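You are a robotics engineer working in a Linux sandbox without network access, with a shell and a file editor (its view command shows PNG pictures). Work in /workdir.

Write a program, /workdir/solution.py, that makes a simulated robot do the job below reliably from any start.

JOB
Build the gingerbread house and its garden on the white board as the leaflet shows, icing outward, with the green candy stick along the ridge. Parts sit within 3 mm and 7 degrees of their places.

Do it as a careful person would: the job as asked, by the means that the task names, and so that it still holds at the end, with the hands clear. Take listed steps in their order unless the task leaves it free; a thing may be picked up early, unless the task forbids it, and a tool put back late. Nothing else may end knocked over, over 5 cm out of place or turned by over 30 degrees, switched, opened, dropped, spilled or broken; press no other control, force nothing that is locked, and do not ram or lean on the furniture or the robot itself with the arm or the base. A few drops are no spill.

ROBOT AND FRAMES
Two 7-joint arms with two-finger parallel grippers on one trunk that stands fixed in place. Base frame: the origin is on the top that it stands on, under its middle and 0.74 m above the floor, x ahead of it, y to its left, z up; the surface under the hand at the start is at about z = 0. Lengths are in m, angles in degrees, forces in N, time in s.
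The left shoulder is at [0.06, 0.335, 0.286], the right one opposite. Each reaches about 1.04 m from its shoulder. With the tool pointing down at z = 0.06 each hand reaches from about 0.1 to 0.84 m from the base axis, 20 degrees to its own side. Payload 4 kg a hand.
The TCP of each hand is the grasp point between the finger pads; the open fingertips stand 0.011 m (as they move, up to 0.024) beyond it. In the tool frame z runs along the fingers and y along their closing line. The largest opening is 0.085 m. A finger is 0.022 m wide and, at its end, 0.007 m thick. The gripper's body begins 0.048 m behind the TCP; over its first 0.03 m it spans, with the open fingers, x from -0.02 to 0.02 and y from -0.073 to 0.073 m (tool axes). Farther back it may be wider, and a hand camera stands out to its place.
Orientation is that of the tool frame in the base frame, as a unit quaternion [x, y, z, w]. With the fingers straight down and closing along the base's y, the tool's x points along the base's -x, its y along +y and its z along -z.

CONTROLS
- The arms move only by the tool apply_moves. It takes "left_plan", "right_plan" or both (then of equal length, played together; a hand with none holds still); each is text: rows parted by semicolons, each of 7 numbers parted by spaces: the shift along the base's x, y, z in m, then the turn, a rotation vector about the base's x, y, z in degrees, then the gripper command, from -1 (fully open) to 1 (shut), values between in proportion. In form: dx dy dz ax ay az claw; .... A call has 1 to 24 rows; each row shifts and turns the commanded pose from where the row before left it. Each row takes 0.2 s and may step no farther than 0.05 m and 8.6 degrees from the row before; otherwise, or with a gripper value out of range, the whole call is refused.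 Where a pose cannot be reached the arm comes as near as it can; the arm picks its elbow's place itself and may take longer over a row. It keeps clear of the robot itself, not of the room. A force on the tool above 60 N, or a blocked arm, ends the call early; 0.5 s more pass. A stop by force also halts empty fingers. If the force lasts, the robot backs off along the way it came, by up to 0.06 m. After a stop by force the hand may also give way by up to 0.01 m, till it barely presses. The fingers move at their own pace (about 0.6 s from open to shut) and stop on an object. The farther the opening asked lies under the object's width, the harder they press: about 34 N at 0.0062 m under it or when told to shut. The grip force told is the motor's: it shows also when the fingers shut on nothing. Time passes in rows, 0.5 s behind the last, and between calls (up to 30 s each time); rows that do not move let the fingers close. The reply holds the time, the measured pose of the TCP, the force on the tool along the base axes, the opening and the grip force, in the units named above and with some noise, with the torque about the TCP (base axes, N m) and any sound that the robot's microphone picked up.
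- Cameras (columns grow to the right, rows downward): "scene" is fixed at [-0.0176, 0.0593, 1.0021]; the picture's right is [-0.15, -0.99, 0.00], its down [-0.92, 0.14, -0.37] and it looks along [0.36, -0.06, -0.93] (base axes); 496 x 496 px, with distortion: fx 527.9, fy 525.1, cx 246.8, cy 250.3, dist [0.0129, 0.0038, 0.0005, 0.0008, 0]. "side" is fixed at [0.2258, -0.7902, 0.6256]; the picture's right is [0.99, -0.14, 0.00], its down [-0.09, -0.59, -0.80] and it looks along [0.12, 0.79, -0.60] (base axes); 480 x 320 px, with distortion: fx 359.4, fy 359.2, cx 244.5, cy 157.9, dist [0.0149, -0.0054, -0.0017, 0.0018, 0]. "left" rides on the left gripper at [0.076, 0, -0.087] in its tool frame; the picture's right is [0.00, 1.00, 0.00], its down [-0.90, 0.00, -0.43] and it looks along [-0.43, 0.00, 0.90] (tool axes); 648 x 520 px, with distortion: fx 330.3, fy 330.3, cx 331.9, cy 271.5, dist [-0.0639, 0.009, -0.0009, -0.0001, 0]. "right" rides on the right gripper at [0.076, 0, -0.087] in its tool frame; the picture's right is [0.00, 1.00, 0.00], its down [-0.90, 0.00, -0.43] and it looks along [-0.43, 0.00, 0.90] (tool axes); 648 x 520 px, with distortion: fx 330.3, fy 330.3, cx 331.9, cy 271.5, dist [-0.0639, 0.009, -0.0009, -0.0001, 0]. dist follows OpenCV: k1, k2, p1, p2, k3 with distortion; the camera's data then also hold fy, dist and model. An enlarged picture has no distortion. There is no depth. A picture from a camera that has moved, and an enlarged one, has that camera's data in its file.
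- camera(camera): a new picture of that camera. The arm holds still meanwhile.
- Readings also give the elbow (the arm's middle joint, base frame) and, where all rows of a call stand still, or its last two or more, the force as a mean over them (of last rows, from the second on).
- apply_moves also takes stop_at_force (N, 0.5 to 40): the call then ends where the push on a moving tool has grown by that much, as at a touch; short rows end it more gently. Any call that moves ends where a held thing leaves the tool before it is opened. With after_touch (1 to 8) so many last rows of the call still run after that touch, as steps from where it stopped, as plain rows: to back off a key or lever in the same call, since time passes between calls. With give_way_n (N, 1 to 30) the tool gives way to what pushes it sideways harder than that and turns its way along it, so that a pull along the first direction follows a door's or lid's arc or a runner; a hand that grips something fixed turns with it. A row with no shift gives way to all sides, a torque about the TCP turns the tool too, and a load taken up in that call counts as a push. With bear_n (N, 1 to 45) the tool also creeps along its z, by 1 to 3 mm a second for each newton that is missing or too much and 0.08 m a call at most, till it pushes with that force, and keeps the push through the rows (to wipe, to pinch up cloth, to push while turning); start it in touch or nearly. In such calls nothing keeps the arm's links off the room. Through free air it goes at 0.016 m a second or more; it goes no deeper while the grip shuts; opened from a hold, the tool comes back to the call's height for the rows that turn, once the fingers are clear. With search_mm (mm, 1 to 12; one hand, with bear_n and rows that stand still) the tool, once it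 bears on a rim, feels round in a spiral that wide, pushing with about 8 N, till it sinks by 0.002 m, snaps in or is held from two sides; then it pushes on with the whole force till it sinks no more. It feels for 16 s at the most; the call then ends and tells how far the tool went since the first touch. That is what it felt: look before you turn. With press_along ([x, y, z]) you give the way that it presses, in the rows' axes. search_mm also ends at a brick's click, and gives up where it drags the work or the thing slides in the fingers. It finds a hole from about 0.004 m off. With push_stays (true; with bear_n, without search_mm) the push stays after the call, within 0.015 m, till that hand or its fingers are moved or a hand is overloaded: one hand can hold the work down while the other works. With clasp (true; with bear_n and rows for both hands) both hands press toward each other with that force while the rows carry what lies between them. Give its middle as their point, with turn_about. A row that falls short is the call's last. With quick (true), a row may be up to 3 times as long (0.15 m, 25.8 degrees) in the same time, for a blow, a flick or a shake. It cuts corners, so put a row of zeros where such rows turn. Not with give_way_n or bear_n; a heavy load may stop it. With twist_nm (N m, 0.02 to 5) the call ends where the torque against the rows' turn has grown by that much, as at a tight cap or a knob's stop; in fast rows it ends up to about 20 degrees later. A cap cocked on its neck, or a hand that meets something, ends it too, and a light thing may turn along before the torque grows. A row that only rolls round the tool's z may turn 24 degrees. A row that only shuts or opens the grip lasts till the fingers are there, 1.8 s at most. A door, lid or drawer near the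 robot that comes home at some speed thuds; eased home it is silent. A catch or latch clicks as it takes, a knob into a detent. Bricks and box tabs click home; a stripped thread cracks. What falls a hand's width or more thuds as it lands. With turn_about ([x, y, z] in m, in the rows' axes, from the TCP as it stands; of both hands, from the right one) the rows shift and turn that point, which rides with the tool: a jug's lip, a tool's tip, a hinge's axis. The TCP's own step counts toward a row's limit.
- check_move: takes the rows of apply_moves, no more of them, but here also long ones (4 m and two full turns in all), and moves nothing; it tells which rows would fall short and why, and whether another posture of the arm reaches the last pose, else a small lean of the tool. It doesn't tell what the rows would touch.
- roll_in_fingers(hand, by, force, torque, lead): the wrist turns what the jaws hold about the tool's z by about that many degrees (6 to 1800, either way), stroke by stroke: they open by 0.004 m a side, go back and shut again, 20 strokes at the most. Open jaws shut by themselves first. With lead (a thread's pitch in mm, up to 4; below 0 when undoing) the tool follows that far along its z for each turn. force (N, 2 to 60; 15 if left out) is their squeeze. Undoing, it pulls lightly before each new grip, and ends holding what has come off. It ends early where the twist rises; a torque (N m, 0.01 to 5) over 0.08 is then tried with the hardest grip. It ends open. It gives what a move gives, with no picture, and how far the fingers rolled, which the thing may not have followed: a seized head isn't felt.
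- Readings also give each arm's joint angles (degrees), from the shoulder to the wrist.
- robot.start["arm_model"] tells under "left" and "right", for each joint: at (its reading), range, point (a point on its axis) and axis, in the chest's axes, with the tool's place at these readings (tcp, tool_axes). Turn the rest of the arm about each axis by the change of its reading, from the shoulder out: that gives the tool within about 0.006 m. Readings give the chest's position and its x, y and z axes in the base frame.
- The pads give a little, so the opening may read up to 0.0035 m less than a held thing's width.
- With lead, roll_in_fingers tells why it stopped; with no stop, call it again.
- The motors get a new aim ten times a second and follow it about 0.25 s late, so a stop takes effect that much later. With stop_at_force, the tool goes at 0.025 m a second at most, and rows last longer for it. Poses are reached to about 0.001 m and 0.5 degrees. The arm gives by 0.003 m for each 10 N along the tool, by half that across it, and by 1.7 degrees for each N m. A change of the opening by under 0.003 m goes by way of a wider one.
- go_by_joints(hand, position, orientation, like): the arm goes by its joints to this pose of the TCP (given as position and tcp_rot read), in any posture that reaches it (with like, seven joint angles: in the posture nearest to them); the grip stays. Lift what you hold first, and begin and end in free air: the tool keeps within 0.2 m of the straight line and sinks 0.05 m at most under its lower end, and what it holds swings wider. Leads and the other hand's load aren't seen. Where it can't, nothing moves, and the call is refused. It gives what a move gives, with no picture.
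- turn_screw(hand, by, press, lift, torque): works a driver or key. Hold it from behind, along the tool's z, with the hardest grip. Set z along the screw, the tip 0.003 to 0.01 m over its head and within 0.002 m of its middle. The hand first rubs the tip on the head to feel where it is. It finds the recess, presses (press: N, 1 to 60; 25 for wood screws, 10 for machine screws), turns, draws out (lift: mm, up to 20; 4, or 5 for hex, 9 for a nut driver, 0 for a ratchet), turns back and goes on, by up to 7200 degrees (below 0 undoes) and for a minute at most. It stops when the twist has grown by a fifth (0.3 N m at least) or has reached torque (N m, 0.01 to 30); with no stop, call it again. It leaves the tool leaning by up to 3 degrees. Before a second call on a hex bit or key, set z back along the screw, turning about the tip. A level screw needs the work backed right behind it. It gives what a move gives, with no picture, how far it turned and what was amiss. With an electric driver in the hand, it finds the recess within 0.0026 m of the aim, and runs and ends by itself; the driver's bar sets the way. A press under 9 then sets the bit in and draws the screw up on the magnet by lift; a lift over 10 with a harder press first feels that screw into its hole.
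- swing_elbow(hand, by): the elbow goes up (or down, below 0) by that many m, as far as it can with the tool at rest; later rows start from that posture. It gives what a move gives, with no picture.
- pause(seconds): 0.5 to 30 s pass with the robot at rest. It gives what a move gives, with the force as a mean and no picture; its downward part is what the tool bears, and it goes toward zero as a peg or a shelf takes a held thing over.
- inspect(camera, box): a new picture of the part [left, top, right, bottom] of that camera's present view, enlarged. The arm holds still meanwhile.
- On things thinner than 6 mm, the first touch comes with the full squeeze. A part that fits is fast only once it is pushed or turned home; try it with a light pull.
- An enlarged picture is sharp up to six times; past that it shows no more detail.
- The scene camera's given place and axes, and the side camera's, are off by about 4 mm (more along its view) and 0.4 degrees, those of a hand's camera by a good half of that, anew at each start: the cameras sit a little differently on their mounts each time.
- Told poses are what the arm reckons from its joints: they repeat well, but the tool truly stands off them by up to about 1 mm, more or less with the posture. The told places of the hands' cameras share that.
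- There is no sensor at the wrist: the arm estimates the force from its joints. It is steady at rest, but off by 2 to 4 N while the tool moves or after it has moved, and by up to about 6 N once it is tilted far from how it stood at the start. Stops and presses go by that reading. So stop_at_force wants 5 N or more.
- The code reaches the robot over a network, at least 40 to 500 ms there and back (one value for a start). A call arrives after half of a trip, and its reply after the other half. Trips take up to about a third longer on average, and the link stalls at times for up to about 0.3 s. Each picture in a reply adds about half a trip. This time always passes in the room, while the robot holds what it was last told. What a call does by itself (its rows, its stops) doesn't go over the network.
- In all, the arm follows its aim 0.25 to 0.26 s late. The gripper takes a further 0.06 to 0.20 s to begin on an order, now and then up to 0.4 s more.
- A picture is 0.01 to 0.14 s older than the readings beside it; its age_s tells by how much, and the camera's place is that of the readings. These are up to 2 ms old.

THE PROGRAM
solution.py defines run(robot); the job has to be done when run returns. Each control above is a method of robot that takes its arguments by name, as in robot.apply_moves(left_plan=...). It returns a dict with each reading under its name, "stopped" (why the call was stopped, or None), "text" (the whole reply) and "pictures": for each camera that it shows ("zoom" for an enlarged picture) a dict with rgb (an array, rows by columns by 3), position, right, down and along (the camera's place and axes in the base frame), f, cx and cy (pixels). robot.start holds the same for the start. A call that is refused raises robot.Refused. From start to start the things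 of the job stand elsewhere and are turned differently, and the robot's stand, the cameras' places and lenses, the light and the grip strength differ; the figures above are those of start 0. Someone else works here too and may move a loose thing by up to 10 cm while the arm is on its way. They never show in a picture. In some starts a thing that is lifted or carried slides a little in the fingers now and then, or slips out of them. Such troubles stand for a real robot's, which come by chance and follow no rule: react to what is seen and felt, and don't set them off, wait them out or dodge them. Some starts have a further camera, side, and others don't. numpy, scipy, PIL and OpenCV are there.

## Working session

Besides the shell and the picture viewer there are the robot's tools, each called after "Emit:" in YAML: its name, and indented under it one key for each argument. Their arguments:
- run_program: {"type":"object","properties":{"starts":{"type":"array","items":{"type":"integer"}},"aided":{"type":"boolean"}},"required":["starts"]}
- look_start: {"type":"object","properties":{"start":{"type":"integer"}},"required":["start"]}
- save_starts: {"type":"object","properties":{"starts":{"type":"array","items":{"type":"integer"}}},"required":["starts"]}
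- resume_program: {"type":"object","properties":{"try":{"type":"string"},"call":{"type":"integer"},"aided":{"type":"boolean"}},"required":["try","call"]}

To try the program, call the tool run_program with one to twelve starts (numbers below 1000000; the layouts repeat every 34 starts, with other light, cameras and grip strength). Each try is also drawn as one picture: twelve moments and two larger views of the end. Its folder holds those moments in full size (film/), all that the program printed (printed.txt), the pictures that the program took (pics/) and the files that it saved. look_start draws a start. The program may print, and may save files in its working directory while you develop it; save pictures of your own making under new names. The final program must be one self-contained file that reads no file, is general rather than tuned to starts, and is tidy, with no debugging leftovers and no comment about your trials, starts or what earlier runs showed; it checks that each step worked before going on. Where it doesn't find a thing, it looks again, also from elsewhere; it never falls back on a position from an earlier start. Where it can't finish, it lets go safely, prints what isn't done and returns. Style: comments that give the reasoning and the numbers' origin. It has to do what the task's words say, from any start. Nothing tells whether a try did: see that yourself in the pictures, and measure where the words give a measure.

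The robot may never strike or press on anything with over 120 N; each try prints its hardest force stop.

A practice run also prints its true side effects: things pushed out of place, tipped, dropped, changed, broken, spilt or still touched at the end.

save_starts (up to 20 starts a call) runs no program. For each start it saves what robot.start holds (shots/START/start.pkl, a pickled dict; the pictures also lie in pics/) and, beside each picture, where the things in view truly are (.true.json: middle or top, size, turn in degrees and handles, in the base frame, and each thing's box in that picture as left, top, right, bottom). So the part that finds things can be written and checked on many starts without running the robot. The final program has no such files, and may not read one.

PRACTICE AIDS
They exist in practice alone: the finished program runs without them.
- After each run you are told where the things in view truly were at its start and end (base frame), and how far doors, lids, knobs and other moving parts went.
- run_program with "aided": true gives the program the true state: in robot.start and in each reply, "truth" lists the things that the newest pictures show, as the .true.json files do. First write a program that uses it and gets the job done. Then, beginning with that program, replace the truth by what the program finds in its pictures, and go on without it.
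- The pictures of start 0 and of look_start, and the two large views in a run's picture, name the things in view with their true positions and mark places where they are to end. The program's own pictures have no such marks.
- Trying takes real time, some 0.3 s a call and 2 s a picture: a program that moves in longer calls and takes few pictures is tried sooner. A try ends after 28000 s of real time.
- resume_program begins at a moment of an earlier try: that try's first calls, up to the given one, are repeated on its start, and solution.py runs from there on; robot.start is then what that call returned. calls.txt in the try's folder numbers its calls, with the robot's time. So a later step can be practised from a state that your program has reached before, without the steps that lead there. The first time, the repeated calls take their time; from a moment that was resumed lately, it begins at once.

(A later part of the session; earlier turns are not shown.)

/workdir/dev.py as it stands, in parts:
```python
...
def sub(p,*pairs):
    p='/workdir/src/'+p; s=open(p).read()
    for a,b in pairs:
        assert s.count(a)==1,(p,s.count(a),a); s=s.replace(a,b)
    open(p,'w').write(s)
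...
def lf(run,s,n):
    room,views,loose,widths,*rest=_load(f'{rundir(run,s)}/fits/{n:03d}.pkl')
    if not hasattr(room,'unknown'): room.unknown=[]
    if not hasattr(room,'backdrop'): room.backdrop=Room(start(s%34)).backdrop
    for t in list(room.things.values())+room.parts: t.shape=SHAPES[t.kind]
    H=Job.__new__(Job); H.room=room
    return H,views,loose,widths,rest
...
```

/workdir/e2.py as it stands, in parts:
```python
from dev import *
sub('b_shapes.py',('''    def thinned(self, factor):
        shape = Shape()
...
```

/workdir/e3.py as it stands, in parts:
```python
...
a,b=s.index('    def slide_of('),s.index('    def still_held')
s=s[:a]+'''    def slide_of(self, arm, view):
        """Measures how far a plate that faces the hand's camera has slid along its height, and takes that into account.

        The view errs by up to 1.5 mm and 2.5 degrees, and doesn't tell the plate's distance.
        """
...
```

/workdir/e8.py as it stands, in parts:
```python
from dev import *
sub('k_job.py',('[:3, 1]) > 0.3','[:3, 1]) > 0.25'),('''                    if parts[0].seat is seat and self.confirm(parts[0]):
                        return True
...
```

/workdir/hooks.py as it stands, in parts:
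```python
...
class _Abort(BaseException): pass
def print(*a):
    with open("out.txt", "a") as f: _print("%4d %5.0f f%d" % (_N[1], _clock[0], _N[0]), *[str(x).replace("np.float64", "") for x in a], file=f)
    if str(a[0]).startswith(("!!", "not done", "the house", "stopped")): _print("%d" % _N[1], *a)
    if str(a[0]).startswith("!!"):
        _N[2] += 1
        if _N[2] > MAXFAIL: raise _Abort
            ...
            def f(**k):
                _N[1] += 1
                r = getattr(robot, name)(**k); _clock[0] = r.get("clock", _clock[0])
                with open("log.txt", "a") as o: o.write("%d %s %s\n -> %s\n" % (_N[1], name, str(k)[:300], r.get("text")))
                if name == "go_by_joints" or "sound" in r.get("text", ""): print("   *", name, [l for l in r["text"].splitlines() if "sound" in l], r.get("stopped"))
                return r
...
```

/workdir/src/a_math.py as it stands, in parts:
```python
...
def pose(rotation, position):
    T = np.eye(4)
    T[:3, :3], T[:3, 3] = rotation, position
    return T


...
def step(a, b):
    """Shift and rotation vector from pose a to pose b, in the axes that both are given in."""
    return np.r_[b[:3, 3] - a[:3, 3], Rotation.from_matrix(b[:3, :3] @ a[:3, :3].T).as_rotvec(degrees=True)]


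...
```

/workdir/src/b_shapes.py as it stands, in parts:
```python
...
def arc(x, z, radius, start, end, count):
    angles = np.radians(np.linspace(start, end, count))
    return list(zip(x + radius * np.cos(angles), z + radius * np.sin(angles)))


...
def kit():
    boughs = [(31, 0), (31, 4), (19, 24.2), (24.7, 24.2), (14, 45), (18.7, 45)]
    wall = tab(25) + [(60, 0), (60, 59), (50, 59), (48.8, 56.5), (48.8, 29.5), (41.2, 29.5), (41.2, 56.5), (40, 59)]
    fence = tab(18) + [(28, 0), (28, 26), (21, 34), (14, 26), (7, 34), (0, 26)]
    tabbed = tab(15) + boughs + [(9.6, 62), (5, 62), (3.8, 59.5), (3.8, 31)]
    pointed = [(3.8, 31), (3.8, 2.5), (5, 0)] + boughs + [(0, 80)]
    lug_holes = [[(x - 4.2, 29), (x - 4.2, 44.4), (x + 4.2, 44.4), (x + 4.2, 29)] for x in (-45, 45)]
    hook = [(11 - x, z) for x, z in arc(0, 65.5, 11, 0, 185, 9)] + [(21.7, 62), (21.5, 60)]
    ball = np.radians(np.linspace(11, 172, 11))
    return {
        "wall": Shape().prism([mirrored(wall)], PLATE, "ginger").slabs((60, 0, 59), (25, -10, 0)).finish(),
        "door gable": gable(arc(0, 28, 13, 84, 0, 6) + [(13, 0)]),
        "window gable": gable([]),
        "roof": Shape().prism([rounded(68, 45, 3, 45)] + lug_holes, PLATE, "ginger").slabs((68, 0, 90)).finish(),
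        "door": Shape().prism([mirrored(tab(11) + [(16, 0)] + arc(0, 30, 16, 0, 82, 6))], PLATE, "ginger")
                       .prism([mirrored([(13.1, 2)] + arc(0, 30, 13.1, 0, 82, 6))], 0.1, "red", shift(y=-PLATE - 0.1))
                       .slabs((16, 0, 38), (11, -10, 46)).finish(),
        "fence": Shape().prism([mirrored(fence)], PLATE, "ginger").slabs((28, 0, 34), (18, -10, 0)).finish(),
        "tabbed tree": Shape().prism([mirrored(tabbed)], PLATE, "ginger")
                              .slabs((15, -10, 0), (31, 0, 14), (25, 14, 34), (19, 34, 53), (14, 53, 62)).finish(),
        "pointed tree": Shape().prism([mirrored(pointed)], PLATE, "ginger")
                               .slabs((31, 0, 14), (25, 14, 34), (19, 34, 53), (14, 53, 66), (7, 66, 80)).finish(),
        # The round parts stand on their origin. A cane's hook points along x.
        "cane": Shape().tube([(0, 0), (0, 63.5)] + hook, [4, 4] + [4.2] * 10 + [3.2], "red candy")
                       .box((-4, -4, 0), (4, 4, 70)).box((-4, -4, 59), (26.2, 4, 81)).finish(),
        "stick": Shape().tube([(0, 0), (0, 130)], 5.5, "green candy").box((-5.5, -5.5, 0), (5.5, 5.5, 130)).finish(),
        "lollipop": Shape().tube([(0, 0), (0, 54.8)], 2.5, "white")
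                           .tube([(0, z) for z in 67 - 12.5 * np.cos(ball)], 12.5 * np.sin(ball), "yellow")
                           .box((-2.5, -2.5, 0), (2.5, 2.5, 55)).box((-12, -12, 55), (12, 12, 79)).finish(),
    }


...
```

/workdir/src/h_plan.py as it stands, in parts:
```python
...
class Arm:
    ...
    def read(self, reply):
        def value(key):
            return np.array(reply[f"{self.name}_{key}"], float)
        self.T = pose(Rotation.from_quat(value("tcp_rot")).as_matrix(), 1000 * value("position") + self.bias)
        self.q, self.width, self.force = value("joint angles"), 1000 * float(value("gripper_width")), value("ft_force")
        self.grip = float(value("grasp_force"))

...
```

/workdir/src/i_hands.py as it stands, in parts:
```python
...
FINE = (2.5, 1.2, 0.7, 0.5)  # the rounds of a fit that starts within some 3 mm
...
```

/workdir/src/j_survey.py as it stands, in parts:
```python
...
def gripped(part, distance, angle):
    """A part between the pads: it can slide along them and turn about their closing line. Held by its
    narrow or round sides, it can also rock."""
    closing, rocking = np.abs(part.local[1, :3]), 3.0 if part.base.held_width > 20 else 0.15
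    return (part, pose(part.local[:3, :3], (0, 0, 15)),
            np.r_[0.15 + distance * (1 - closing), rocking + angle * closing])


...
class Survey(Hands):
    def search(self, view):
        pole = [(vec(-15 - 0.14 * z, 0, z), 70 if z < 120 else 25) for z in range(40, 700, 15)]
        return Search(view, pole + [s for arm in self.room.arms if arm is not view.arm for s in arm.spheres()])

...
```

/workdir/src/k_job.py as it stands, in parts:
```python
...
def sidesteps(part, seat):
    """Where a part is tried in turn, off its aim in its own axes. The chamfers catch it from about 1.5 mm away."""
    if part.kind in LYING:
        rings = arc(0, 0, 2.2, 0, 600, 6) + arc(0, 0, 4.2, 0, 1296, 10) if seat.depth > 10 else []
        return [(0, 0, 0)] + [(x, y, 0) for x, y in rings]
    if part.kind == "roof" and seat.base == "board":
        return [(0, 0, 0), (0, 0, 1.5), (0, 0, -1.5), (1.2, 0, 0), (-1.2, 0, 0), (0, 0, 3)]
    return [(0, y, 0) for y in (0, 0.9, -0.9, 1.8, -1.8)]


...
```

```bash
cd /workdir; cat src/j_survey.py; cat src/a_math.py; cat hooks.py; cat build.sh; cat dev.py
```

```text
# ---------------------------------------------------------------- finding the things

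def standing(thing, spread):
    """A thing on the table, for fit: it may be off by spread mm. The arm errs by 0.5 mm and 0.1 degrees."""
    return thing, thing.local, (spread, spread, 0.6, 0.1, 0.1, spread / 4)


def adrift(part, distance, angle):
    """A part that may be off in any direction."""
    return part, part.local @ shift(*part.shape.middle), (distance,) * 3 + (angle,) * 3


def resting(part, distance, angle):
    """A part that lies on something: it may be off along that, but not into it."""
    return part, shift(*apply(part.local, part.shape.middle)), (distance, distance, 0.4, 0.5, 0.5, angle)


def slotted(part):
    """A part in a slot or hole: 0.5 mm of play lets it shift and lean a little."""
    if part.kind in LYING and abs(part.T[2, 2]) < 0.7:  # nothing holds the stick lengthwise on the ridge
        return part, part.local @ shift(*part.shape.middle), (0.5, 0.5, 2.0, 0.5, 0.5, 0)
    if part.kind in LYING:
        return part, part.local, (0.4, 0.4, 0.2, 2.0, 2.0, 8.0 * (part.kind == "cane"))
    return part, part.local, (0.4, 0.4, 0.5 if part.kind == "roof" else 0.1, 1.0, 0.1, 0.5)


def gripped(part, distance, angle):
    """A part between the pads: it can slide along them and turn about their closing line. Held by its
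    narrow or round sides, it can also rock."""
    closing, rocking = np.abs(part.local[1, :3]), 3.0 if part.base.held_width > 20 else 0.15
    return (part, pose(part.local[:3, :3], (0, 0, 15)),
            np.r_[0.15 + distance * (1 - closing), rocking + angle * closing])


def outline_points(thing):
    """A dozen points on a thing, to tell how much of it is in sight."""
    corners = thing.shape.corners
    return apply(thing.T, corners[np.linspace(0, len(corners) - 1, 12).astype(int)])


def settled(part, T, heights):
    """The pose in which the part lies flat at one of these heights, if that is what T was measured as; else T."""
    T, middle = level(T) if part.kind in ROUND and abs(T[2, 2]) < 0.7 else T, shift(*part.shape.middle)
    for lying, height in itertools.product(LYING.get(part.kind, FLAT), heights):
        ground = T @ inv(lying)
        rest = flat(*ground[:2, 3], yaw_of(ground), height) @ lying
        if near(rest @ middle, T @ middle, 3, 6):
            return rest
    return T


OBLIQUE = (-45, -30, -15, 45, 60, 75)  # tilts of the hand that give a view from 30 to 60 degrees off the vertical


class Survey(Hands):

    def search(self, view):
        pole = [(vec(-15 - 0.14 * z, 0, z), 70 if z < 120 else 25) for z in range(40, 700, 15)]
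        return Search(view, pole + [s for arm in self.room.arms if arm is not view.arm for s in arm.spheres()])

    def spot(self, search, thing, last=None):
        """Puts the thing where it fits the picture best, and tells how well; 1 is enough to be sure of it.

        If its last pose is given, it is looked for within the 10 cm by which someone may have moved it.
        """
        leaflet, found = thing.kind == "leaflet", [(0.0, thing.T)]

        def allowed(places):
            yaw = np.radians(places[:, 2])
            normals = np.c_[0.866 * np.sin(yaw), -0.866 * np.cos(yaw), np.full(len(yaw), 0.5)]
            seen = (unit(search.view.T[:3, 3] - places * (1, 1, 0)) * normals).sum(1) > (0.45 if leaflet else -1)
            if last is None:
                return seen
            return seen & (np.linalg.norm(places[:, :2] - last[:2, 3], axis=1) < 140) & (np.cos(yaw - np.radians(yaw_of(last))) > 0.3)

        for score, place in search.best(probes_for(thing, self.room.on(thing)), 30 if leaflet else 20, 5, allowed):
            thing.put(flat(*place, REST_HEIGHT[thing.kind]))
            support = self.fit([search.view], [standing(thing, 20)], (5, 5, 3, 2, 1)).support()[0]
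            found.append((score + 0.5 * support if leaflet else (score + 2 * support) / 2.3, thing.T))
        merit, T = max(found, key=lambda item: item[0])
        thing.put(T)
        return merit

    def overviews(self, distance):
        """Pictures of the table, for as long as more are wanted: the scene camera's, then the hands' from above."""
        for arm in sorted(self.room.arms, key=lambda arm: arm.T[2, 3]):
            if arm.T[2, 3] < 220 and self.reaches(arm, [arm.T, shift(z=70) @ arm.T]):
                self.slide(arm, shift(z=70) @ arm.T)
            self.park(arm)
        yield self.look("scene")
        for x, y in ((420, 0), (300, 350), (300, -350), (120, 150), (120, -150)):
            try:
                yield self.visit(self.room.arms, vec((x, y, 0)), distance, without=self.room.known())
            except NoWay as trouble:
                print(trouble)

    def find_furniture(self):
        room, away = self.room, flat(5000, 0, 0)
        for kind in ("board", "large rack", "small rack", "leaflet"):
            room.things[kind] = thing = Thing(kind, away)
            room.parts += [Thing(part, T, thing, rack_seat(kind, part, T)) for part, T in RACK_PLACES.get(kind, [])]
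        best = {thing: (0.0, away) for thing in room.things.values()}
        for view in self.overviews(560):
            search = self.search(view)
            for thing in sorted(best, key=lambda thing: best[thing][0] < 1):
                if best[thing][0] < 1:
                    best[thing] = max(best[thing], (self.spot(search, thing), thing.T), key=lambda item: item[0])
                    thing.put(best[thing][1])
                    print("found", thing.kind, round(best[thing][0], 2), thing.T[:2, 3].round(), round(yaw_of(thing.T)))
                if best[thing][0] >= 1:
                    search.cover([thing] + room.on(thing))
            if min(merit for merit, _ in best.values()) >= 1:
                return
        for thing, (merit, _) in best.items():
            if merit < 0.6:
                raise Failed(f"the {thing.kind} can't be found")

    def examine(self, arms, base):
        """Measures the board or a rack from close above. From afar, it looks much the same from both ends."""
        for _ in range(3):
            view, tries = self.visit(arms, base.T[None, :3, 3], 300, without=self.room.parts), []
            for T in spun(base.T, 2):
                base.put(T)
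                tries.append((self.fit([view], [standing(base, 10)], (8, 5, 3) + FINE).support()[0], base.T))
            print("examine", base.kind, [round(m, 2) for m, _ in tries])
            support, T = max(tries, key=lambda item: item[0])
            base.put(T)
            if support > 0.65:
                return view
            self.spot(self.search(view), base)
        raise Failed(f"the {base.kind} can't be made out")

    def survey(self):
        room = self.room
        rise = {arm: max(380 - arm.T[2, 3], 0) for arm in room.arms}
        plans = [self.plan(arm, [shift(z=z) @ arm.T for z in np.linspace(0, rise[arm], 6)]) for arm in room.arms]
        self.call("apply_moves", **plans[0], **plans[1])
        self.find_furniture()
        room.unknown = []

        # Each hand looks at the board and at the nearer rack, which also tells how its camera sits.
        board, racks = room.things["board"], [room.things["large rack"], room.things["small rack"]]
        if sum(np.linalg.norm(a.chain.shoulder - r.T[:3, 3]) - np.linalg.norm(a.chain.shoulder - o.T[:3, 3])
               for a, r, o in zip(room.arms, racks, racks[::-1])) > 0:
            racks.reverse()
        for arm, rack in zip(room.arms, racks):
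            views = [self.examine([arm], base) for base in (board, rack)]
            # A hand's camera sits about 2 mm and 0.25 degrees off its told place.
            fit = self.fit(views, [standing(board, 5), standing(rack, 5)], (5, 3) + FINE, views, (2, 2, 2, 0.3, 0.3, 0.3))
            arm.mount_error = small(fit.x[-6:])
            print("calibrated", arm.name, fit.x[-6:].round(2), np.round([fit.of[board][0], fit.of[rack][0]], 2))
        # What the hands have measured shows the scene camera's error, which is twice that.
        loose = [standing(base, 1) for base in [board] + racks] + [standing(room.things["leaflet"], 15)]
        told = self.scene.T
        fit = self.fit([self.scene], loose, (8, 5, 3, 2, 1), [self.scene], (5, 5, 8, 0.5, 0.5, 0.5))
        self.scene_error = self.scene.T @ inv(told)
        print("scene", fit.x[-6:].round(1), [round(fit.of[t][0], 2) for t in room.things.values()], fit.x[[0, 1, 6, 7, 12, 13, 18, 19]].round(1))
        lollipop = Thing("lollipop", np.eye(4))
        lollipop.lose()
        room.parts.append(lollipop)
        self.find_lollipop(lollipop, next(self.overviews(0)))

    def look_over(self):
        """Clears the scene camera's view, and finds again whatever of the board, racks and leaflet was moved."""
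        search, strays = self.search(next(self.overviews(0))), []
        for thing in self.room.things.values():
            old = thing.T
            staying = self.fit([search.view], [standing(thing, 4)], COARSE[1:-1]).support()[0]
            self.spot(search, thing, old)
            support = self.fit([search.view], [standing(thing, 1)], COARSE[2:-1]).support()[0]
            print("over", thing.kind, round(staying, 2), round(support, 2), np.round(apart(old, thing.T)))
            if support > staying - 0.03 and not near(old, thing.T, *((25, 8) if thing.kind == "leaflet" else (9, 3))):
                strays.append(thing)
            else:
                thing.put(old)
        for thing in strays:
            if thing.kind != "leaflet":
                view = self.visit(self.room.arms, thing.T[None, :3, 3], 300, without=self.room.parts)
                self.refit([view], standing(thing, 8), 0.6, COARSE)

    def locate(self, base, view, bare=False):
        """Measures the board or a rack anew in a hand's view; the arms' errors differ by 3 mm between postures.

        The parts on it help to find it, but lean a little; its openings are best measured bare.
        """
        if self.refit([view], standing(base, 3), 0.7, COARSE) < 0.7:
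            raise Failed(f"the {base.kind} isn't where it was")
        if bare:
            self.refit([view], standing(base, 1), 0.7, FINE[1:], bare=True)

    def align(self, view, base):
        """Corrects the view's pose by the board or rack in it, so that it can be used together with others."""
        before = base.local
        self.refit([view], (base, before, (2.5, 2.5, 2, 0.3, 0.3, 0.6)), 0.6, COARSE)
        correction, base.local = before @ inv(base.local), before
        view.T, view.tool = correction @ view.T, correction @ view.tool
        return view

    def find_lollipop(self, part, view):
        """Finds the yellow head, on the table or on a rack, and then the white stick that leaves it."""
        search = self.search(view)
        for pixel, area in search.blobs("yellow")[:3]:
            base = next((t for t in self.room.things.values() if t.kind != "leaflet" and
                         (np.abs(apply(inv(t.T), view.on_level(pixel, t.T[2, 3] + 13))[:2]) < t.shape.corners.max(0)[:2]).all()), None)
            head = view.on_level(pixel, 13 + (base.T[2, 3] if base else 0))
            if not 0.1 < area / (np.pi * (13 * view.f / apply(inv(view.T), head)[2]) ** 2) < 1.6:
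                continue
            if view.f / apply(inv(view.T), head)[2] < 1:
                return self.find_lollipop(part, self.closer(view, head, 110))
            poses = [shift(*head) @ turn(z=yaw) @ turn(y=-tilt) @ shift(z=-67)
                     for tilt in (81, 180) for yaw in range(0, 360, 3)]
            stick = grid([0], [0], range(2, 50, 3))
            along = np.array([apply(T, stick) for T in poses])
            sideways = unit(np.cross(along[:, -1] - along[:, 0], along[:, 0] - view.T[:3, 3]))[:, None]
            light = [np.log(view.colours(view.project(along + d * sideways))[..., 2] + 8) for d in (0, -6, 6)]
            ridge = (light[0] - np.maximum(light[1], light[2])).clip(-0.1, 0.3).mean(1)
            part.put(poses[ridge.argmax()])
            fit = self.fit([view], [(part, shift(*head), (3, 3, 1, 2, 2, 3))], (3, 1.5, 0.8, 0.5))
            print("lollipop", head.round(), ridge.max().round(2), part.T[:3, 2].round(2), fit.x.round(1), np.round(fit.of[part], 2))
            if fit.of[part][0] > 0.5:
                part.lost = False
                return True
        return False

    def strays(self, view):
        room = self.room
        bodies = [(thing.shape, thing.T) for thing in room.known()] + [(room.backdrop, np.eye(4))]
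        if view.arm:
            bodies += [(shape(view.width), view.tool) for shape in (finger_pads, finger_bodies)]
        return Strays(self.search(view), bodies)

    def two_views(self, centre, distance, base):
        """Pictures of a spot from above and from some 45 degrees off that."""
        points, tilts = centre + grid((-15, 15), (-15, 15), (5,)), OBLIQUE + (0, 15, 30)
        first = self.visit(self.room.arms, points, distance, tilts, liking=lambda sight: -sight[:, 2] ** 3)
        way = unit(centre - first.T[:3, 3])
        second = self.visit(self.room.arms, points, distance, tilts,
                            liking=lambda sight: (4 - 4 * sight @ way).clip(0, 1) * (-1.4 * sight[:, 2]).clip(0, 1))
        return [self.align(view, base) for view in (first, second)]

    def face_up(self, part, view):
        """A large plate has the same outline from both sides; the icing tells which one is seen."""
        middle = part.shape.middle
        points = apply(part.T, middle + grid(np.linspace(-0.5, 0.5, 25), [0], np.linspace(-0.4, 0.4, 25)) * 2 * middle[2])
        logs = np.log(view.colours(view.project(points)[None])[0] + 8)
        brown = logs[:, 0] - logs[:, 2]
        iced = (brown < 0.6 * np.percentile(brown, 70)).mean() > 0.03
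        if iced != (apply(inv(part.T), view.T[:3, 3])[1] < 0):
            part.local = part.local @ turn(z=180)

    def make_out(self, part, centre):
        """Measures a lost part near centre, and tells whether it is there."""
        room, last, middle = self.room, part.T, shift(*part.shape.middle)
        base = min((t for t in room.things.values() if t.kind != "leaflet"), key=lambda t: np.linalg.norm(t.T[:3, 3] - centre))
        views = self.two_views(centre, 170 + part.shape.radius, base)

        # It may stand in an opening, where hardly any bare ground shows behind it; else its silhouette tells its pose.
        places = room.openings_near(part, centre)
        poses = [room.frame(seat) @ T for seat, T in places]
        for T in silhouettes([self.strays(view) for view in views], part.shape, centre)[1]:
            if not any(near(T @ middle, other @ middle, 3, 8) for other in poses):
                poses += spun(T, 2 if part.kind == "door" else 1)
        tries, part.lost = [], False
        for k, T in enumerate(poses):
            part.put(T)
            self.fit(views, [adrift(part, 3, 6)], COARSE[:3])
            fit = self.fit(views, [adrift(part, 1, 2)], FINE[1:])
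            share, length = fit.of[part]
            tries.append((share * min(length / (3 * part.shape.radius), 1) + 0.03 * (k < len(places)), part.T))
        support, T = max(tries, key=lambda item: item[0])
        print(" made out", part.kind, np.round([s for s, _ in tries], 2), T[:3, 3].round(), T[2, :3].round(2))
        if support < 0.75:
            part.put(last)
            part.lose()
            return False

        over = (np.abs(apply(inv(base.T) @ T, part.shape.middle)[:2]) < base.shape.corners.max(0)[:2] + 20).all()
        part.put(settled(part, T, (0, base.T[2, 3])), base if over else None)
        if part.kind in ("wall", "door gable", "window gable", "roof"):
            self.face_up(part, max(views, key=lambda view: abs(unit(apply(inv(T @ middle), view.T[:3, 3]))[1])))
        for seat, place in sorted(places, key=lambda item: apart(room.frame(item[0]) @ item[1], part.T)[1] // 20):
            local = inv(room.frame(seat)) @ part.T
            error = (local - place)[:3, 3]
            if (np.linalg.norm(np.cross(error, seat.way)) < 3 and -3 < -error @ seat.way < seat.depth
                    and local[:3, 2] @ place[:3, 2] > 0.98):
                part.local = place if part.kind not in LYING and near(local, place, 2, 5) else local
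                part.base, part.seat = room.things[seat.base], seat
                break
        return True

    def find(self, part):
        """Looks for a lost part: around its last place, in the openings there, and then all over the table."""
        last, tried = apply(part.T, part.shape.middle), []
        nearby = self.closer(self.scene, last * (1, 1, 0), 250)
        for view in itertools.chain([nearby], self.overviews(450)):
            strays = self.strays(view)
            places = sorted(strays.places(part.shape), key=lambda place: np.linalg.norm(place - last))[:6]
            rated = [(silhouettes([strays], part.shape, place)[0][0] + np.linalg.norm(place - last) / 500, place) for place in places]
            if view is nearby and self.room.openings_near(part, last):
                rated.append((1.2, last))
            print(" strays", [(round(m, 1), p.round()) for m, p in rated])
            for misfit, place in sorted(rated, key=lambda item: item[0])[:3]:
                if misfit < 3 and all(np.linalg.norm(place - other) > 25 for other in tried):
                    tried.append(place)
                    try:
                        if self.make_out(part, place):
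                            return
                    except NoWay as trouble:
                        print(f"looking for the {part.kind}: {trouble}")
        raise NoWay("it can't be found")
import itertools

import cv2
import numpy as np
from numpy.linalg import inv
from scipy.ndimage import gaussian_filter1d
from scipy.sparse.csgraph import dijkstra
from scipy.spatial.transform import Rotation

HANDS = ("left", "right")


class Failed(Exception):
    """A step did not work; the text says why."""


class NoWay(Failed):
    """The planning found no way to do a step; nothing was moved."""


# ---------------------------------------------------------------- poses (4 x 4, mm and degrees)

def vec(*values):
    return np.array(values, float)


def unit(v):
    return v / np.maximum(np.linalg.norm(v, axis=-1, keepdims=True), 1e-12)


def pose(rotation, position):
    T = np.eye(4)
    T[:3, :3], T[:3, 3] = rotation, position
    return T


def shift(x=0.0, y=0.0, z=0.0):
    return pose(np.eye(3), (x, y, z))


def turn(x=0.0, y=0.0, z=0.0):
    """The turn by this rotation vector."""
    return pose(cv2.Rodrigues(np.radians(vec(x, y, z)))[0], (0, 0, 0))


def flat(x, y, yaw, z=0.0):
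    return shift(x, y, z) @ turn(z=yaw)


def small(six):
    return shift(*six[:3]) @ turn(*six[3:])


def apply(T, points):
    return points @ T[:3, :3].T + T[:3, 3]


def step(a, b):
    """Shift and rotation vector from pose a to pose b, in the axes that both are given in."""
    return np.r_[b[:3, 3] - a[:3, 3], Rotation.from_matrix(b[:3, :3] @ a[:3, :3].T).as_rotvec(degrees=True)]


def moved(T, six):
    """The pose T after such a step."""
    return pose(turn(*six[3:])[:3, :3] @ T[:3, :3], T[:3, 3] + six[:3])


def apart(a, b):
    """Distance and angle between two poses."""
    d = step(a, b)
    return np.linalg.norm(d[:3]), np.linalg.norm(d[3:])


def near(a, b, distance, angle):
    return bool(np.all(np.less(apart(a, b), (distance, angle))))


def yaw_of(T):
    return np.degrees(np.arctan2(T[1, 0], T[0, 0]))


def turns_about(axis, angles):
    """One rotation matrix for each angle (radians) about the same unit axis."""
    K = np.cross(np.eye(3), axis)
    return np.eye(3) + np.sin(angles)[:, None, None] * K + (1 - np.cos(angles))[:, None, None] * (K @ K)


DOWN = turn(y=180)  # fingers straight down, closing along y, the camera on the side of -x


# ---- development hooks
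RESUME, LIMIT, MAXFAIL, AFTER = None, 1500, 7, None
import pickle as _pk, os as _os, time as _time, sys as _sys, types as _types
np.set_printoptions(precision=2, suppress=True, linewidth=200)
_os.makedirs("fits", exist_ok=True); _os.makedirs("state", exist_ok=True)
_fit, _call, _install, _print, _N, _clock = Hands.fit, Hands.call, Job.install, print, [0, 0, 0], [0.0]
class _Abort(BaseException): pass
def print(*a):
    with open("out.txt", "a") as f: _print("%4d %5.0f f%d" % (_N[1], _clock[0], _N[0]), *[str(x).replace("np.float64", "") for x in a], file=f)
    if str(a[0]).startswith(("!!", "not done", "the house", "stopped")): _print("%d" % _N[1], *a)
    if str(a[0]).startswith("!!"):
        _N[2] += 1
        if _N[2] > MAXFAIL: raise _Abort
_m = _types.ModuleType("sol"); _sys.modules["sol"] = _m
for _c in (Room, Arm, Thing, Shape, View, Chain, Seat):
    _c.__module__ = "sol"; setattr(_m, _c.__name__, _c)
_named = {**{("shape", k): v for k, v in SHAPES.items()}, **{("seat", s.name): s for g in STEPS for s in g}}
_ids = {id(v): k for k, v in _named.items()}
def _dump(obj, path):
    p = _pk.Pickler(open(path, "wb")); p.persistent_id = lambda o: _ids.get(id(o)); p.dump(obj)
def _load(path):
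    p = _pk.Unpickler(open(path, "rb")); p.persistent_load = _named.get; return p.load()
View.__getstate__ = lambda v: {**v.__dict__, "rgb": v.rgb.astype(np.uint8)}
View.__setstate__ = lambda v, d: v.__dict__.update(d, rgb=d["rgb"].astype(np.float32))
def _overlay(fit, k, scale=1.5):
    e = fit.edges[k]; im = cv2.resize(e.view.rgb[:, :, ::-1].astype(np.uint8), None, fx=scale, fy=scale, interpolation=cv2.INTER_CUBIC)
    for p, ww, d in zip(e.pixels, fit.matches[k][1], e.distinct):
        c = ((0, 255, 0) if ww > 0.12 else (0, 0, 255)) if d else ((255, 255, 0) if ww > 0.12 else (255, 0, 255))
        cv2.circle(im, tuple(np.round(((p + .5) * scale - .5) * 16).astype(int)), int(8 * scale), c, -1, cv2.LINE_AA, 4)
    return cv2.copyMakeBorder(im, 0, max(780 - im.shape[0], 0), 0, 0, 0)[:780]
def _fit2(self, views, loose, widths, *a, **k):
    keep = views[0].arm is not None or views[0].f > 700
    if keep:
        _N[0] += 1
        _dump((self.room, views, loose, widths, a, k), "fits/%03d.pkl" % _N[0])
    fit = _fit(self, views, loose, widths, *a, **k)
    if keep:
        cv2.imwrite("fits/%03d.jpg" % _N[0], np.hstack([_overlay(fit, j) for j in range(len(views))]))
    return fit
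def _call2(self, control, **a):
    robot = self.robot
    class Spy:
        def __getattr__(_, name):
            def f(**k):
                _N[1] += 1
                r = getattr(robot, name)(**k); _clock[0] = r.get("clock", _clock[0])
                with open("log.txt", "a") as o: o.write("%d %s %s\n -> %s\n" % (_N[1], name, str(k)[:300], r.get("text")))
                if name == "go_by_joints" or "sound" in r.get("text", ""): print("   *", name, [l for l in r["text"].splitlines() if "sound" in l], r.get("stopped"))
                return r
            return f
    if _clock[0] > LIMIT: raise _Abort
    self.robot = Spy()
    try: return _call(self, control, **a)
    finally: self.robot = robot
def _save(self):
    _dump((self.room, self.scene, self.scene_error, _N[:2]), "state/%03d.pkl" % _N[1])
def _install2(self, *a):
    _save(self); return _install(self, *a)
_look_over = Survey.look_over
def _look_over2(self):
    _save(self); return _look_over(self)
Hands.fit, Hands.call, Job.install, Survey.look_over = _fit2, _call2, _install2, _look_over2
_run = run
def run(robot):
    t0 = _time.time()
    if RESUME:
        def init(self, robot):
            self.robot = robot; self.room, self.scene, self.scene_error, _N[:2] = _load(RESUME)
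        Job.__init__, Job.survey = init, AFTER or (lambda self: None)
    try:
        _run(robot)
    except _Abort:
        _print("ABORT")
    except Exception:
        import traceback
        print(traceback.format_exc()); _print("CRASH", traceback.format_exc()[-300:])
    print("real", round(_time.time() - t0), "cpu", round(_time.process_time()))
#!/bin/bash
cd /workdir
python - "$@" <<'P'
import glob,sys
s='\n\n'.join(open(f).read() for f in sorted(glob.glob('src/*.py')))
if 'final' not in sys.argv: s+=open('hooks.py').read()
open('solution.py','w').write(s); compile(s,'s','exec'); print(len(s.splitlines()),'lines')
P
import glob,pickle,time,json,sys
for _f in sorted(glob.glob('/workdir/src/*.py')): exec(compile(open(_f).read(),_f,'exec'))
np.set_printoptions(precision=2,suppress=True,linewidth=200)
def overlay(fit,k=0,scale=2,flip=False):
    e=fit.edges[k]; im=cv2.resize(e.view.rgb[:,:,::-1].astype(np.uint8),None,fx=scale,fy=scale,interpolation=cv2.INTER_CUBIC)
    m,w=fit.matches[k]
    for p,ww,d in zip(e.pixels,w,e.distinct):
        c=((0,255,0) if ww>0.12 else (0,0,255)) if d else ((255,255,0) if ww>0.12 else (255,0,255))
        cv2.circle(im,tuple(np.round(((p+.5)*scale-.5)*16).astype(int)),int(8*scale),c,-1,cv2.LINE_AA,4)
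    return np.ascontiguousarray(im[::-1,::-1]) if flip else im
def tool(st,h): return pose(Rotation.from_quat(st[h+'_tcp_rot']).as_matrix(),1000*np.array(st[h+'_position']))
from mont import mont
def start(s): return pickle.load(open(f'/workdir/shots/{s}/start.pkl','rb'))
def truth_list(s):
    out={}
    for f in glob.glob(f'/workdir/shots/{s}/pics/*.true.json'):
        for t in json.load(open(f))['things']: out[(t['name'],tuple(t['centre']))]=t
    return list(out.values())
def truth(things):
    """poses of board, racks, lollipop"""
    by={}
    for t in things: by.setdefault(t['name'],[]).append(t)
    c=lambda t:1000*np.array(t['centre'])
    R={}
    if 'slotted house board' in by: t=by['slotted house board'][0]; R['board']=flat(*c(t)[:2],t['yaw'],20)
    for n,off in (('gingerbread door gable',(0,23)),('gingerbread window gable',(0,-23))):
        if n in by: t=by[n][0]; R['large rack']=flat(*c(t)[:2],t['yaw'],22)@shift(*off)
    for n,off in (('gingerbread door piece',(30,115)),('pointed tree half',(30,-69)),('tabbed tree half',(30,-23))):
        if n in by: t=by[n][0]; R['small rack']=flat(*c(t)[:2],t['yaw'],22)@shift(*off)
    if 'lollipop' in by: R['lolli']=by['lollipop'][0]
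    return R
def lolli_pose(t):
    c=1000*np.array(t['centre'])
    if t['tilt']<30 or t['tilt']>150: return shift(*c)@turn(x=180)@shift(z=-40)
    a=np.radians(t['yaw']-90); z=vec(np.cos(a)*.988,np.sin(a)*.988,.156)
    return level(pose(np.c_[z,z,z],c-40*z))
def true_room(s):
    S=start(s); R=truth(truth_list(s)); room=Room(S); room.unknown=[]
    for k in ('board','large rack','small rack'): room.things[k]=Thing(k,R[k])
    room.things['leaflet']=Thing('leaflet',pickle.load(open('/workdir/leaflets.pkl','rb'))[s])
    for k,pl in RACK_PLACES.items(): room.parts+=[Thing(n,T,room.things[k],rack_seat(k,n,T)) for n,T in pl]
    if 'lolli' in R: room.parts.append(Thing('lollipop',lolli_pose(R['lolli'])))
    for a in room.arms: a.q=a.parked.copy(); a.T=a.chain.forward(a.q)[0][0]
    return room
def sub(p,*pairs):
    p='/workdir/src/'+p; s=open(p).read()
    for a,b in pairs:
        assert s.count(a)==1,(p,s.count(a),a); s=s.replace(a,b)
    open(p,'w').write(s)
import types as _types
_m=_types.ModuleType('sol'); sys.modules['sol']=_m
for _c in (Room,Arm,Thing,Shape,View,Chain,Seat): setattr(_m,_c.__name__,_c)
def load_fit(run,n):
    room,views,loose,widths,k=pickle.load(open(glob.glob(f'/workdir/runs/{run:03d}_*/fits/{n:03d}.pkl')[0],'rb'))
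    for v in views: v.rgb=v.rgb.astype(np.float32)
    H=Job.__new__(Job); H.room=room
    return H,views,loose,widths,k
def load_room(run,s,n):
    room,views,loose,widths,k=pickle.load(open(f'/workdir/runs/{run:03d}_start{s}/fits/{n:03d}.pkl','rb'))
    for v in views: v.rgb=v.rgb.astype(np.float32)
    for t in list(room.things.values())+room.parts: t.shape=SHAPES[t.kind]
    H=Job.__new__(Job); H.room=room
    return H,views,loose,widths,k
SEATS={s.name:s for g in STEPS for s in g}

_named = {**{("shape", k): v for k, v in SHAPES.items()}, **{("seat", s.name): s for g in STEPS for s in g}}
def _load(path):
    p = pickle.Unpickler(open(path, "rb")); p.persistent_load = _named.get; return p.load()
View.__setstate__ = lambda v, d: v.__dict__.update(d, rgb=d["rgb"].astype(np.float32))
def rundir(run,s=None): return glob.glob(f'/workdir/runs/{run:03d}_start{"*" if s is None else s}')[0]
def lf(run,s,n):
    room,views,loose,widths,*rest=_load(f'{rundir(run,s)}/fits/{n:03d}.pkl')
    if not hasattr(room,'unknown'): room.unknown=[]
    if not hasattr(room,'backdrop'): room.backdrop=Room(start(s%34)).backdrop
    for t in list(room.things.values())+room.parts: t.shape=SHAPES[t.kind]
    H=Job.__new__(Job); H.room=room
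    return H,views,loose,widths,rest
def ls(run,s,n):
    H=Job.__new__(Job); H.room,H.scene,H.scene_error,_=_load(f'{rundir(run,s)}/state/{n:03d}.pkl'); return H
```

```bash
cd /workdir; cp -r src bak/src_9; cat lg.py; for s in 113; do echo == $s; grep -v "refit\|fingers \[" runs/037_start$s/out.txt | tail -45 | cut -c1-220; done
```

```text
import sys,re,glob
def calls(run,s):
    t=open(f'/workdir/runs/{run:03d}_start{s}/log.txt').read()
    out={}
    for m in re.finditer(r'^(\d+) (\w+) (\{.*?)\n -> (.*?)(?=^\d+ \w+ \{|\Z)',t,re.S|re.M):
        out[int(m[1])]=(m[2],m[3],m[4])
    return out
if __name__=='__main__':
    c=calls(int(sys.argv[1]),int(sys.argv[2])); pat=sys.argv[3]
    for a in sys.argv[4:]:
        lo,_,hi=a.partition('-')
        for n in range(int(lo),int(hi or lo)+1):
            k,args,text=c[n]
            print(n,k,' | '.join(l.replace('left_','l ').replace('right_','r ') for l in text.splitlines() if re.search(pat,l) or not re.match(r'(left|right|chest|clock)',l)))
== 113
 423   694 f148  held 0.86 206 0.8 7.5 False
 425   696 f149  held 0.97 206 0.9 7.4 False
 430   701 f149   line [2.2 0.  0. ] [-0.2 -0.9 -0.1]
 432   703 f149  in 13.9 [  2.1   1.  -14.    0.1  -0.1  -0.2]
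 432   703 f150  held 0.89 204 0.9 8.8 False
 434   705 f151  held 0.79 211 0.4 4.5 False
 439   710 f151   line [-1.1  1.9  0. ] [ 0.4 -0.3 -1.1]
 441   712 f151  in 13.4 [ -1.7   2.7 -13.5   0.5  -0.1  -0.1]
 441   712 f152  held 0.85 177 0.5 1.6 False
 443   714 f153  held 0.72 209 0.5 3.0 False
 448   719 f153   line [-1.1 -1.9  0. ] [-0.2 -0.3  0.5]
 450   721 f153  in 12.8 [ -1.3  -1.4 -12.8  -0.1   0.   -0.1]
 450   721 f154  held 0.79 192 0.5 2.4 False
 452   723 f155  held 0.79 210 0.6 2.5 False
 457   728 f155   line [ 2.2 -0.   0. ] [0.3 0.9 0.4]
 459   730 f155  in 12.4 [  3.    1.8 -12.4  -0.1   0.1  -0. ]
 459   730 f156  held 0.79 207 0.7 7.7 False
 461   732 f157  held 0.81 206 0.5 3.4 False
 464   735 f157   line [-1.1  1.9  0. ] [-0.3  0.2 -0. ]
 466   737 f157  in 12.2 [ -1.9   2.4 -12.2   0.   -0.1   0.2]
 466   737 f158  held 0.78 191 0.3 5.8 False
 468   739 f159  held 0.78 207 0.6 5.5 False
 473   745 f159   line [-1.1 -1.9  0. ] [-0.  -0.2 -1.1]
 475   746 f159  in 11.8 [ -1.1  -1.5 -11.7  -0.    0.2  -0.2]
 475   746 f160  held 0.76 203 0.4 7.7 False
 477   749 f161  held 0.86 203 0.7 9.5 False
 482   754 f161   line [4.2 0.  0. ] [-0.4  0.4 -0.2]
 484   756 f161  in 10.3 [  4.3   1.2 -10.4   0.3  -0.3   0.2]
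 484   756 f162  held 0.76 190 0.7 10.8 False
 486   758 f163  held 0.87 192 0.4 11.2 True
 486   758 f163 !! left cane: it has slid in the fingers
 490   764 f167  measured [ -5.6  -0.1  -2.7  -0.1 -15.2   0.4]
 490   764 f167 !! left cane: no arm can take it to its place
 494   779 f167 over board 0.94 0.94 [1. 1.]
 494   779 f167 over large rack 1.0 1.0 [4. 0.]
 494   779 f167 over small rack 0.99 0.99 [3. 0.]
 494   779 f167 over leaflet 1.0 0.69 [54.  1.]
 494   779 f167 !! left cane: no arm can take it to its place
 497   798 f168  held 0.85 167 1.4 5.0 False
 502   803 f168   line [0 0 0] [ 0.1  0.2 -0. ]
 504   804 f168  in -1.1 [-0.2 -0.7  1.1  0.  -0.2  0.1]
 504   804 f169  held 0.83 169 1.4 5.0 False
 521   850 f175 putting the cane down: it isn't where it was let go
 523   856 f175 not done: left cane, right cane, lollipop
 523   856 f175 real 1388 cpu 101
```

```bash
cd /workdir; for s in 122 ; do echo == $s; grep -v "fingers \[" runs/037_start$s/out.txt | tail -55 | cut -c1-200; done; cat t80.py
```

```text
== 122
 403   757 f167  grip 6.6 6.2 6.8 2.6
 408   767 f168   refit board 1.0 218 [ 2.  -0.3  1.6 -0.1 -0.  -0.6]
 408   767 f169   refit board 1.0 215 [-0.1 -0.  -0.2  0.  -0.  -0. ]
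 408   767 f170  held 1.0 101 0.4 0.2 False
 413   773 f170   line [0 0 0] [ 0.2 -0.2  0.5]
 415   775 f170  in -0.7 [-0.4 -0.5  0.6  0.  -0.3  0.3]
 415   775 f171  held 1.0 73 0.2 0.1 False
 418   779 f172   refit board 0.96 380 [ 0.7 -0.3 -0.3 -0.3  0.1 -0. ]
 418   779 f173   refit fence 1.0 156 [ 0.   0.   0.  -0.2  0.  -0.4]
 418   779 f173  verify 1 [ 0.   0.1  0.  -0.2  0.  -0.4]
 418   779 f173  verify 1 [ 0.   0.1  0.  -0.2  0.  -0.4]
 418   779 f173 plan left cane 1.4 [('leave', 'left', 'left cane')] 30.4 [ 0.   -0.34 -0.94] [11.  2. 54.]
 428   810 f174   refit small rack 1.0 1172 [-0.8 -0.2  0.1  0.1 -0.2  0.3]
 428   810 f175   refit small rack 1.0 1172 [ 0.1 -0.  -0.   0.   0.   0. ]
 428   810 f176   refit cane 1.0 200 [-0.1 -0.2  0.   0.2  0.9  3.7]
 430   816 f176  at [ 0.3 -0.4 -0.5 -0.  -0.   0. ]
 431   817 f176  grip 30.4 24.4 29.9 16.6
 436   827 f177   refit board 1.0 502 [-1.7 -0.1 -0.2 -0.1  0.   0.4]
 436   827 f178   refit board 1.0 505 [ 0.1 -0.1  0.3  0.1 -0.   0.1]
 436   827 f179  held 0.95 209 0.3 1.6 False
 439   832 f179   line [0 0 0] [-0.3  0.1 -0.5]
 441   835 f179  in 0.4 [ 0.   0.1 -0.4 -0.  -0.   0.1]
 441   835 f180  held 0.93 157 0.4 2.9 False
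 444   839 f181   refit board 0.99 591 [-0.4  0.1 -0.2  0.   0.1 -0.1]
 444   839 f182   refit cane 0.97 193 [-0.4 -0.  -0.  -1.4 -2.5 -0.5]
 444   839 f182  verify 1 [-2.2  1.1 -0.5 -1.4 -2.5 -0.5]
 444   839 f182  verify 1 [-2.2  1.1 -0.5 -1.4 -2.5 -0.5]
 444   839 f182 plan right cane 2.0 [('leave', 'left', 'right cane')] 30.4 [ 0.    0.09 -1.  ] [11. -4. 55.]
 449   850 f183   refit small rack 1.0 1068 [ 0.2  0.1  0.2 -0.2 -0.2  0.1]
 449   850 f184   refit small rack 1.0 1068 [ 0.   0.   0.  -0.1 -0.   0. ]
 449   850 f185   refit cane 1.0 176 [ 0.  -0.1 -0.  -0.1 -0.6 -3. ]
 451   855 f185  at [ 0.1  0.7 -0.7  0.4 -0.2 -0. ]
 452   857 f185  grip 30.4 24.4 29.9 16.4
 457   870 f186   refit board 0.98 544 [ 0.3  0.4 -0.2 -0.1  0.   0. ]
 457   870 f187   refit board 0.97 551 [-0.  -0.1  0.   0.  -0.   0. ]
 457   870 f188  held 0.75 182 1.2 3.1 False
 462   876 f188   line [0 0 0] [-0.1 -0.4  0.4]
 464   879 f188  in 0.6 [ 0.8 -0.1 -0.4  0.4  0.5  0.1]
 464   879 f189  held 0.76 152 1.1 7.3 False
 467   882 f190   refit board 0.98 589 [-0.2  0.2 -0.4  0.   0.1 -0.1]
 467   882 f191   refit cane 0.81 179 [ 0.2 -0.   0.  -0.3  2.5 17.5]
 467   882 f191  verify 1 [ 1.4  3.7 -0.5 -0.3  2.5 17.5]
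 471   894 f192   refit board 1.0 190 [-0.3 -0.6  0.2 -0.1  0.  -0.3]
 471   894 f193   refit cane 0.86 245 [-2.6  0.2  2.2  0.2  5.6 14.9]
 471   894 f194   refit cane 0.86 251 [-2.6 -0.  -7.7  0.1  5.7 15. ]
 471   894 f195   refit cane 0.45 383 [ 1.7  0.6  0.9  5.7 -0.6 -4.7]
 471   894 f195  verify 2 [ 0.9  3.3  1.   0.1  5.7 15. ]
 471   894 f195 !! right cane: no arm can take it to its place
 477   908 f195 over board 0.9 0.9 [2. 0.]
 477   908 f195 over large rack 1.0 1.0 [2. 0.]
 477   908 f195 over small rack 1.0 1.0 [3. 0.]
 477   908 f195 over leaflet 0.39 1.0 [58.  2.]
 477   908 f195 !! right cane: no arm can take it to its place
 477   908 f195 not done: right cane, lollipop
 477   908 f195 real 1369 cpu 91
from dev import *
import re
kind=sys.argv[1]
for s in map(int,sys.argv[2:]):
    L=open(f'runs/037_start{s}/out.txt').read().splitlines(); line=f'== {s}'; cur=None; cnt=0
    for k,l in enumerate(L):
        if ' plan ' in l: cur=kind in l.split('[')[0]; cnt=0
        if not cur: continue
        if ' plan ' in l: line+='\n'
        if ' line ' in l and cnt<8: line+=' '+re.sub(r' +',' ',l.split('line')[1].split(']')[0])+']'
        if ' in ' in l and '!!' not in l and cnt<8: line+=' in '+l.split()[4]
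        if 'verify 1' in l and 'verify 1' not in L[k-1]: line+=' V'+l.split()[-1]
        if ' held' in l and cnt<8:
            cnt+=1; n=int(re.search(r' f(\d+)',l)[1]); H,views,loose,w,rest=lf(37,s,n); p=loose[0][0]; b=p.local
            H.fit(views,[(p,pose(b[:3,:3],(0,0,17)),(1,1,1,4,4,8))],(4,)+FINE)
            fit=H.fit(views,[gripped(p,1,2.5)],FINE[1:]); d=step(np.eye(4),inv(b)@p.local)
            line+=' (%.2f|%.1f %.1f %.1f'%(fit.of[p][0],*d[:3])+(' y%.0f)'%d[5] if kind=='cane' else ')')
    print(line,flush=True)
```

```bash
cd /workdir; export OMP_NUM_THREADS=1; python - <<'E'
from dev import *
sub('b_shapes.py',("[(21.7, 62), (21.5, 60)]","[(21.7, 62), (21.5, 59)]"),("[4, 4] + [4.2] * 10 + [3.2]","[4, 4] + [4.2] * 10 + [3.7]"))
sub('k_job.py',("arc(0, 0, 2.2, 0, 600, 6) + arc(0, 0, 4.2, 0, 1296, 10)","arc(0, 0, 2.2, 0, 300, 6) + arc(0, 0, 4.2, 0, 972, 10)"))
E
cat > t83.py <<'E'
from dev import *
import re
for s in map(int,sys.argv[1:]):
    L=open(f'runs/037_start{s}/out.txt').read().splitlines(); line=f'== {s}'; cur=None; cnt=0
    for k,l in enumerate(L):
        if ' plan ' in l: cur='cane' in l.split('[')[0]; cnt=0; first=True
        if not cur: continue
        if ' plan ' in l: line+='\n '+re.sub(r' +',' ',l.split(')]')[1])
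        if 'refit cane' in l and first:
            first=False
            n=int(re.search(r' f(\d+)',l)[1]); H,views,loose,w,rest=lf(37,s,n); p=loose[0][0]; b=p.local
            H.fit(views,loose,w); d=step(np.eye(4),inv(b)@p.local); old=float(l.split()[-1].strip(']'))
            line+=' pick old %.1f new %.1f'%(old,d[5])
        if ' grip ' in l: line+=' w'+l.split()[6]
        if ' in ' in l and '!!' not in l and cnt<5: line+=' in '+l.split()[4]
        if 'verify 1' in l and 'verify 1' not in L[k-1]:
            n=int(re.search(r' f(\d+)',l)[1]); H,views,loose,w,rest=lf(37,s,n); p=loose[0][0]; b=p.local
            if p.kind=='cane':
                H.fit(views,loose,w); d=step(np.eye(4),inv(b)@p.local)
                line+=' V%s/%.1f'%(l.split()[-1].strip(']'),d[5])
        if ' held' in l and cnt<5:
            cnt+=1; n=int(re.search(r' f(\d+)',l)[1]); H,views,loose,w,rest=lf(37,s,n); p=loose[0][0]; b=p.local
            H.fit(views,[(p,pose(b[:3,:3],(0,0,17)),(1,1,1,4,4,8))],(4,)+FINE)
            fit=H.fit(views,[gripped(p,1,2.5)],FINE[1:]); d=step(np.eye(4),inv(b)@p.local)
            line+=' (%.2f|%.1f %.1f %.1f y%.1f w%.1f)'%(fit.of[p][0],*d[:3],d[5],p.base.width)
    print(line,flush=True)
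E
(python t83.py 104 107 110 113 116 119 > o1.txt &  python t83.py 122 123 128 130 132 135 > o2.txt; wait); cat o1.txt o2.txt; grep -i "cane" runs/037_start104/*.txt | grep -i yaw | head
```

```text
== 104
  30.4 [ 0. -0.34 -0.94] [11. 2. 54.] pick old 4.2 new 1.1 w30.0 (0.97|0.7 -0.8 -0.2 y-6.0 w30.0) in 1.2 (0.91|1.5 -0.2 -0.6 y-3.6 w30.0) V/-3.6
  30.4 [ 0. 0.17 -0.98] [11. -3. 54.] pick old -3.5 new -0.5 w30.0 (0.84|1.4 0.7 0.2 y3.4 w30.0) in 0.8 (0.90|-1.0 0.8 0.4 y4.2 w30.0)
== 107
  30.4 [ 0. -0.34 -0.94] [11. 2. 54.] pick old 0.4 new 0.4 w30.0 (0.72|1.9 -2.0 -0.5 y-8.8 w29.5) in 0.4 (0.79|-2.4 -0.1 1.2 y-10.7 w29.5) V-9.5/-9.5
  30.4 [ 0. -0.17 -0.98] [11. 3. 54.] pick old -0.7 new -4.0 w30.0 (0.91|1.9 -9.5 0.3 y3.2 w30.0) in 15.1 (0.87|0.2 -17.7 3.8 y6.8 w30.0) (0.93|1.8 -9.5 0.4 y3.1 w30.0) in 15.0 (0.84|2.4 -8.6 0.1 y3.6 w30.0) (0.91|2.0 -8.6 0.8 y3.0 w30.0)
== 110
  30.4 [ 0. -0.34 -0.94] [11. 2. 54.] pick old -0.1 new -0.1 w29.9 (0.81|-0.7 -2.4 0.0 y14.9 w28.8) in 14.6 (0.78|4.4 -3.6 -1.0 y19.4 w28.3)
  29.9 [-0.13 -0.39 -0.91] [10. 0. 53.] (0.97|0.2 0.1 -0.7 y1.2 w28.3) in 0.6 (0.88|-0.3 -0.4 -0.8 y5.6 w28.3) pick old 5.3 new 5.3 V5.3/5.3
  30.4 [ 0. -0.34 -0.94] [11. 2. 54.] pick old 0.3 new 0.3 w29.9 (0.72|0.5 -1.9 0.4 y6.4 w29.9) in 0.9 (0.80|3.0 -3.7 -0.3 y1.0 w29.9) V0.5/0.5
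  30.4 [ 0. 0.17 -0.98] [11. -3. 54.] pick old 0.5 new 0.4 w29.9 (0.91|2.2 1.0 -1.0 y0.3 w29.9) in 0.5 (0.83|1.0 0.9 -0.1 y0.1 w29.9)
== 113
  30.4 [ 0. -0.17 -0.98] [11. 3. 54.] pick old 2.3 new -0.0 w30.0 (0.93|0.6 -6.1 0.7 y-9.4 w29.6) in 0.7 (0.90|-1.2 1.4 0.9 y-13.3 w29.2) V-9.4/-11.6
  30.4 [ 0. -0.17 -0.98] [11. 3. 54.] pick old 1.4 new -1.0 w30.0 (0.94|3.5 -7.7 0.7 y0.4 w30.0) in 14.3 (0.87|3.3 -8.5 0.6 y0.9 w30.0) (0.95|3.0 -8.9 0.7 y0.9 w30.0) in 13.9 (0.89|2.6 -10.6 1.1 y0.6 w30.0) (0.99|2.6 -10.5 1.1 y0.9 w30.0)
== 116
  30.4 [ 0. -0.34 -0.94] [11. 2. 54.] pick old 0.5 new 0.5 w30.0 (0.78|1.6 -4.8 0.4 y3.9 w30.0) in 1.2 (0.89|1.2 -4.1 -0.5 y1.3 w30.0) V1.6/1.7
  30.4 [ 0. 0.09 -1. ] [11. -4. 55.] pick old 0.5 new -0.1 w30.0 (1.00|-0.3 -1.3 -1.0 y0.6 w30.0) in 1.4 (0.98|-0.0 4.2 -0.1 y0.4 w30.0) V-2.7/-1.7
== 119
  30.4 [ 0. -0.34 -0.94] [11. 2. 54.] pick old 0.6 new 0.6 w30.0 (0.66|0.6 -3.3 -0.4 y-2.5 w30.0) in 1.3 (0.92|7.7 -8.8 0.3 y3.3 w30.0) V0.7/0.7
  30.4 [ 0. 0.09 -1. ] [11. -4. 55.] pick old 1.3 new 0.5 w30.0 (1.00|0.1 -0.5 -1.3 y-0.8 w30.0) in 1.2 (1.00|0.8 1.6 -0.1 y-0.6 w30.0) V-2.9/-2.6Traceback (most recent call last):
  File "/workdir/t83.py", line 12, in <module>
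    H.fit(views,loose,w); d=step(np.eye(4),inv(b)@p.local); old=float(l.split()[-1].strip(']'))
                                                                ~~~~~^^^^^^^^^^^^^^^^^^^^^^^^^^
ValueError: could not convert string to float: ''
```

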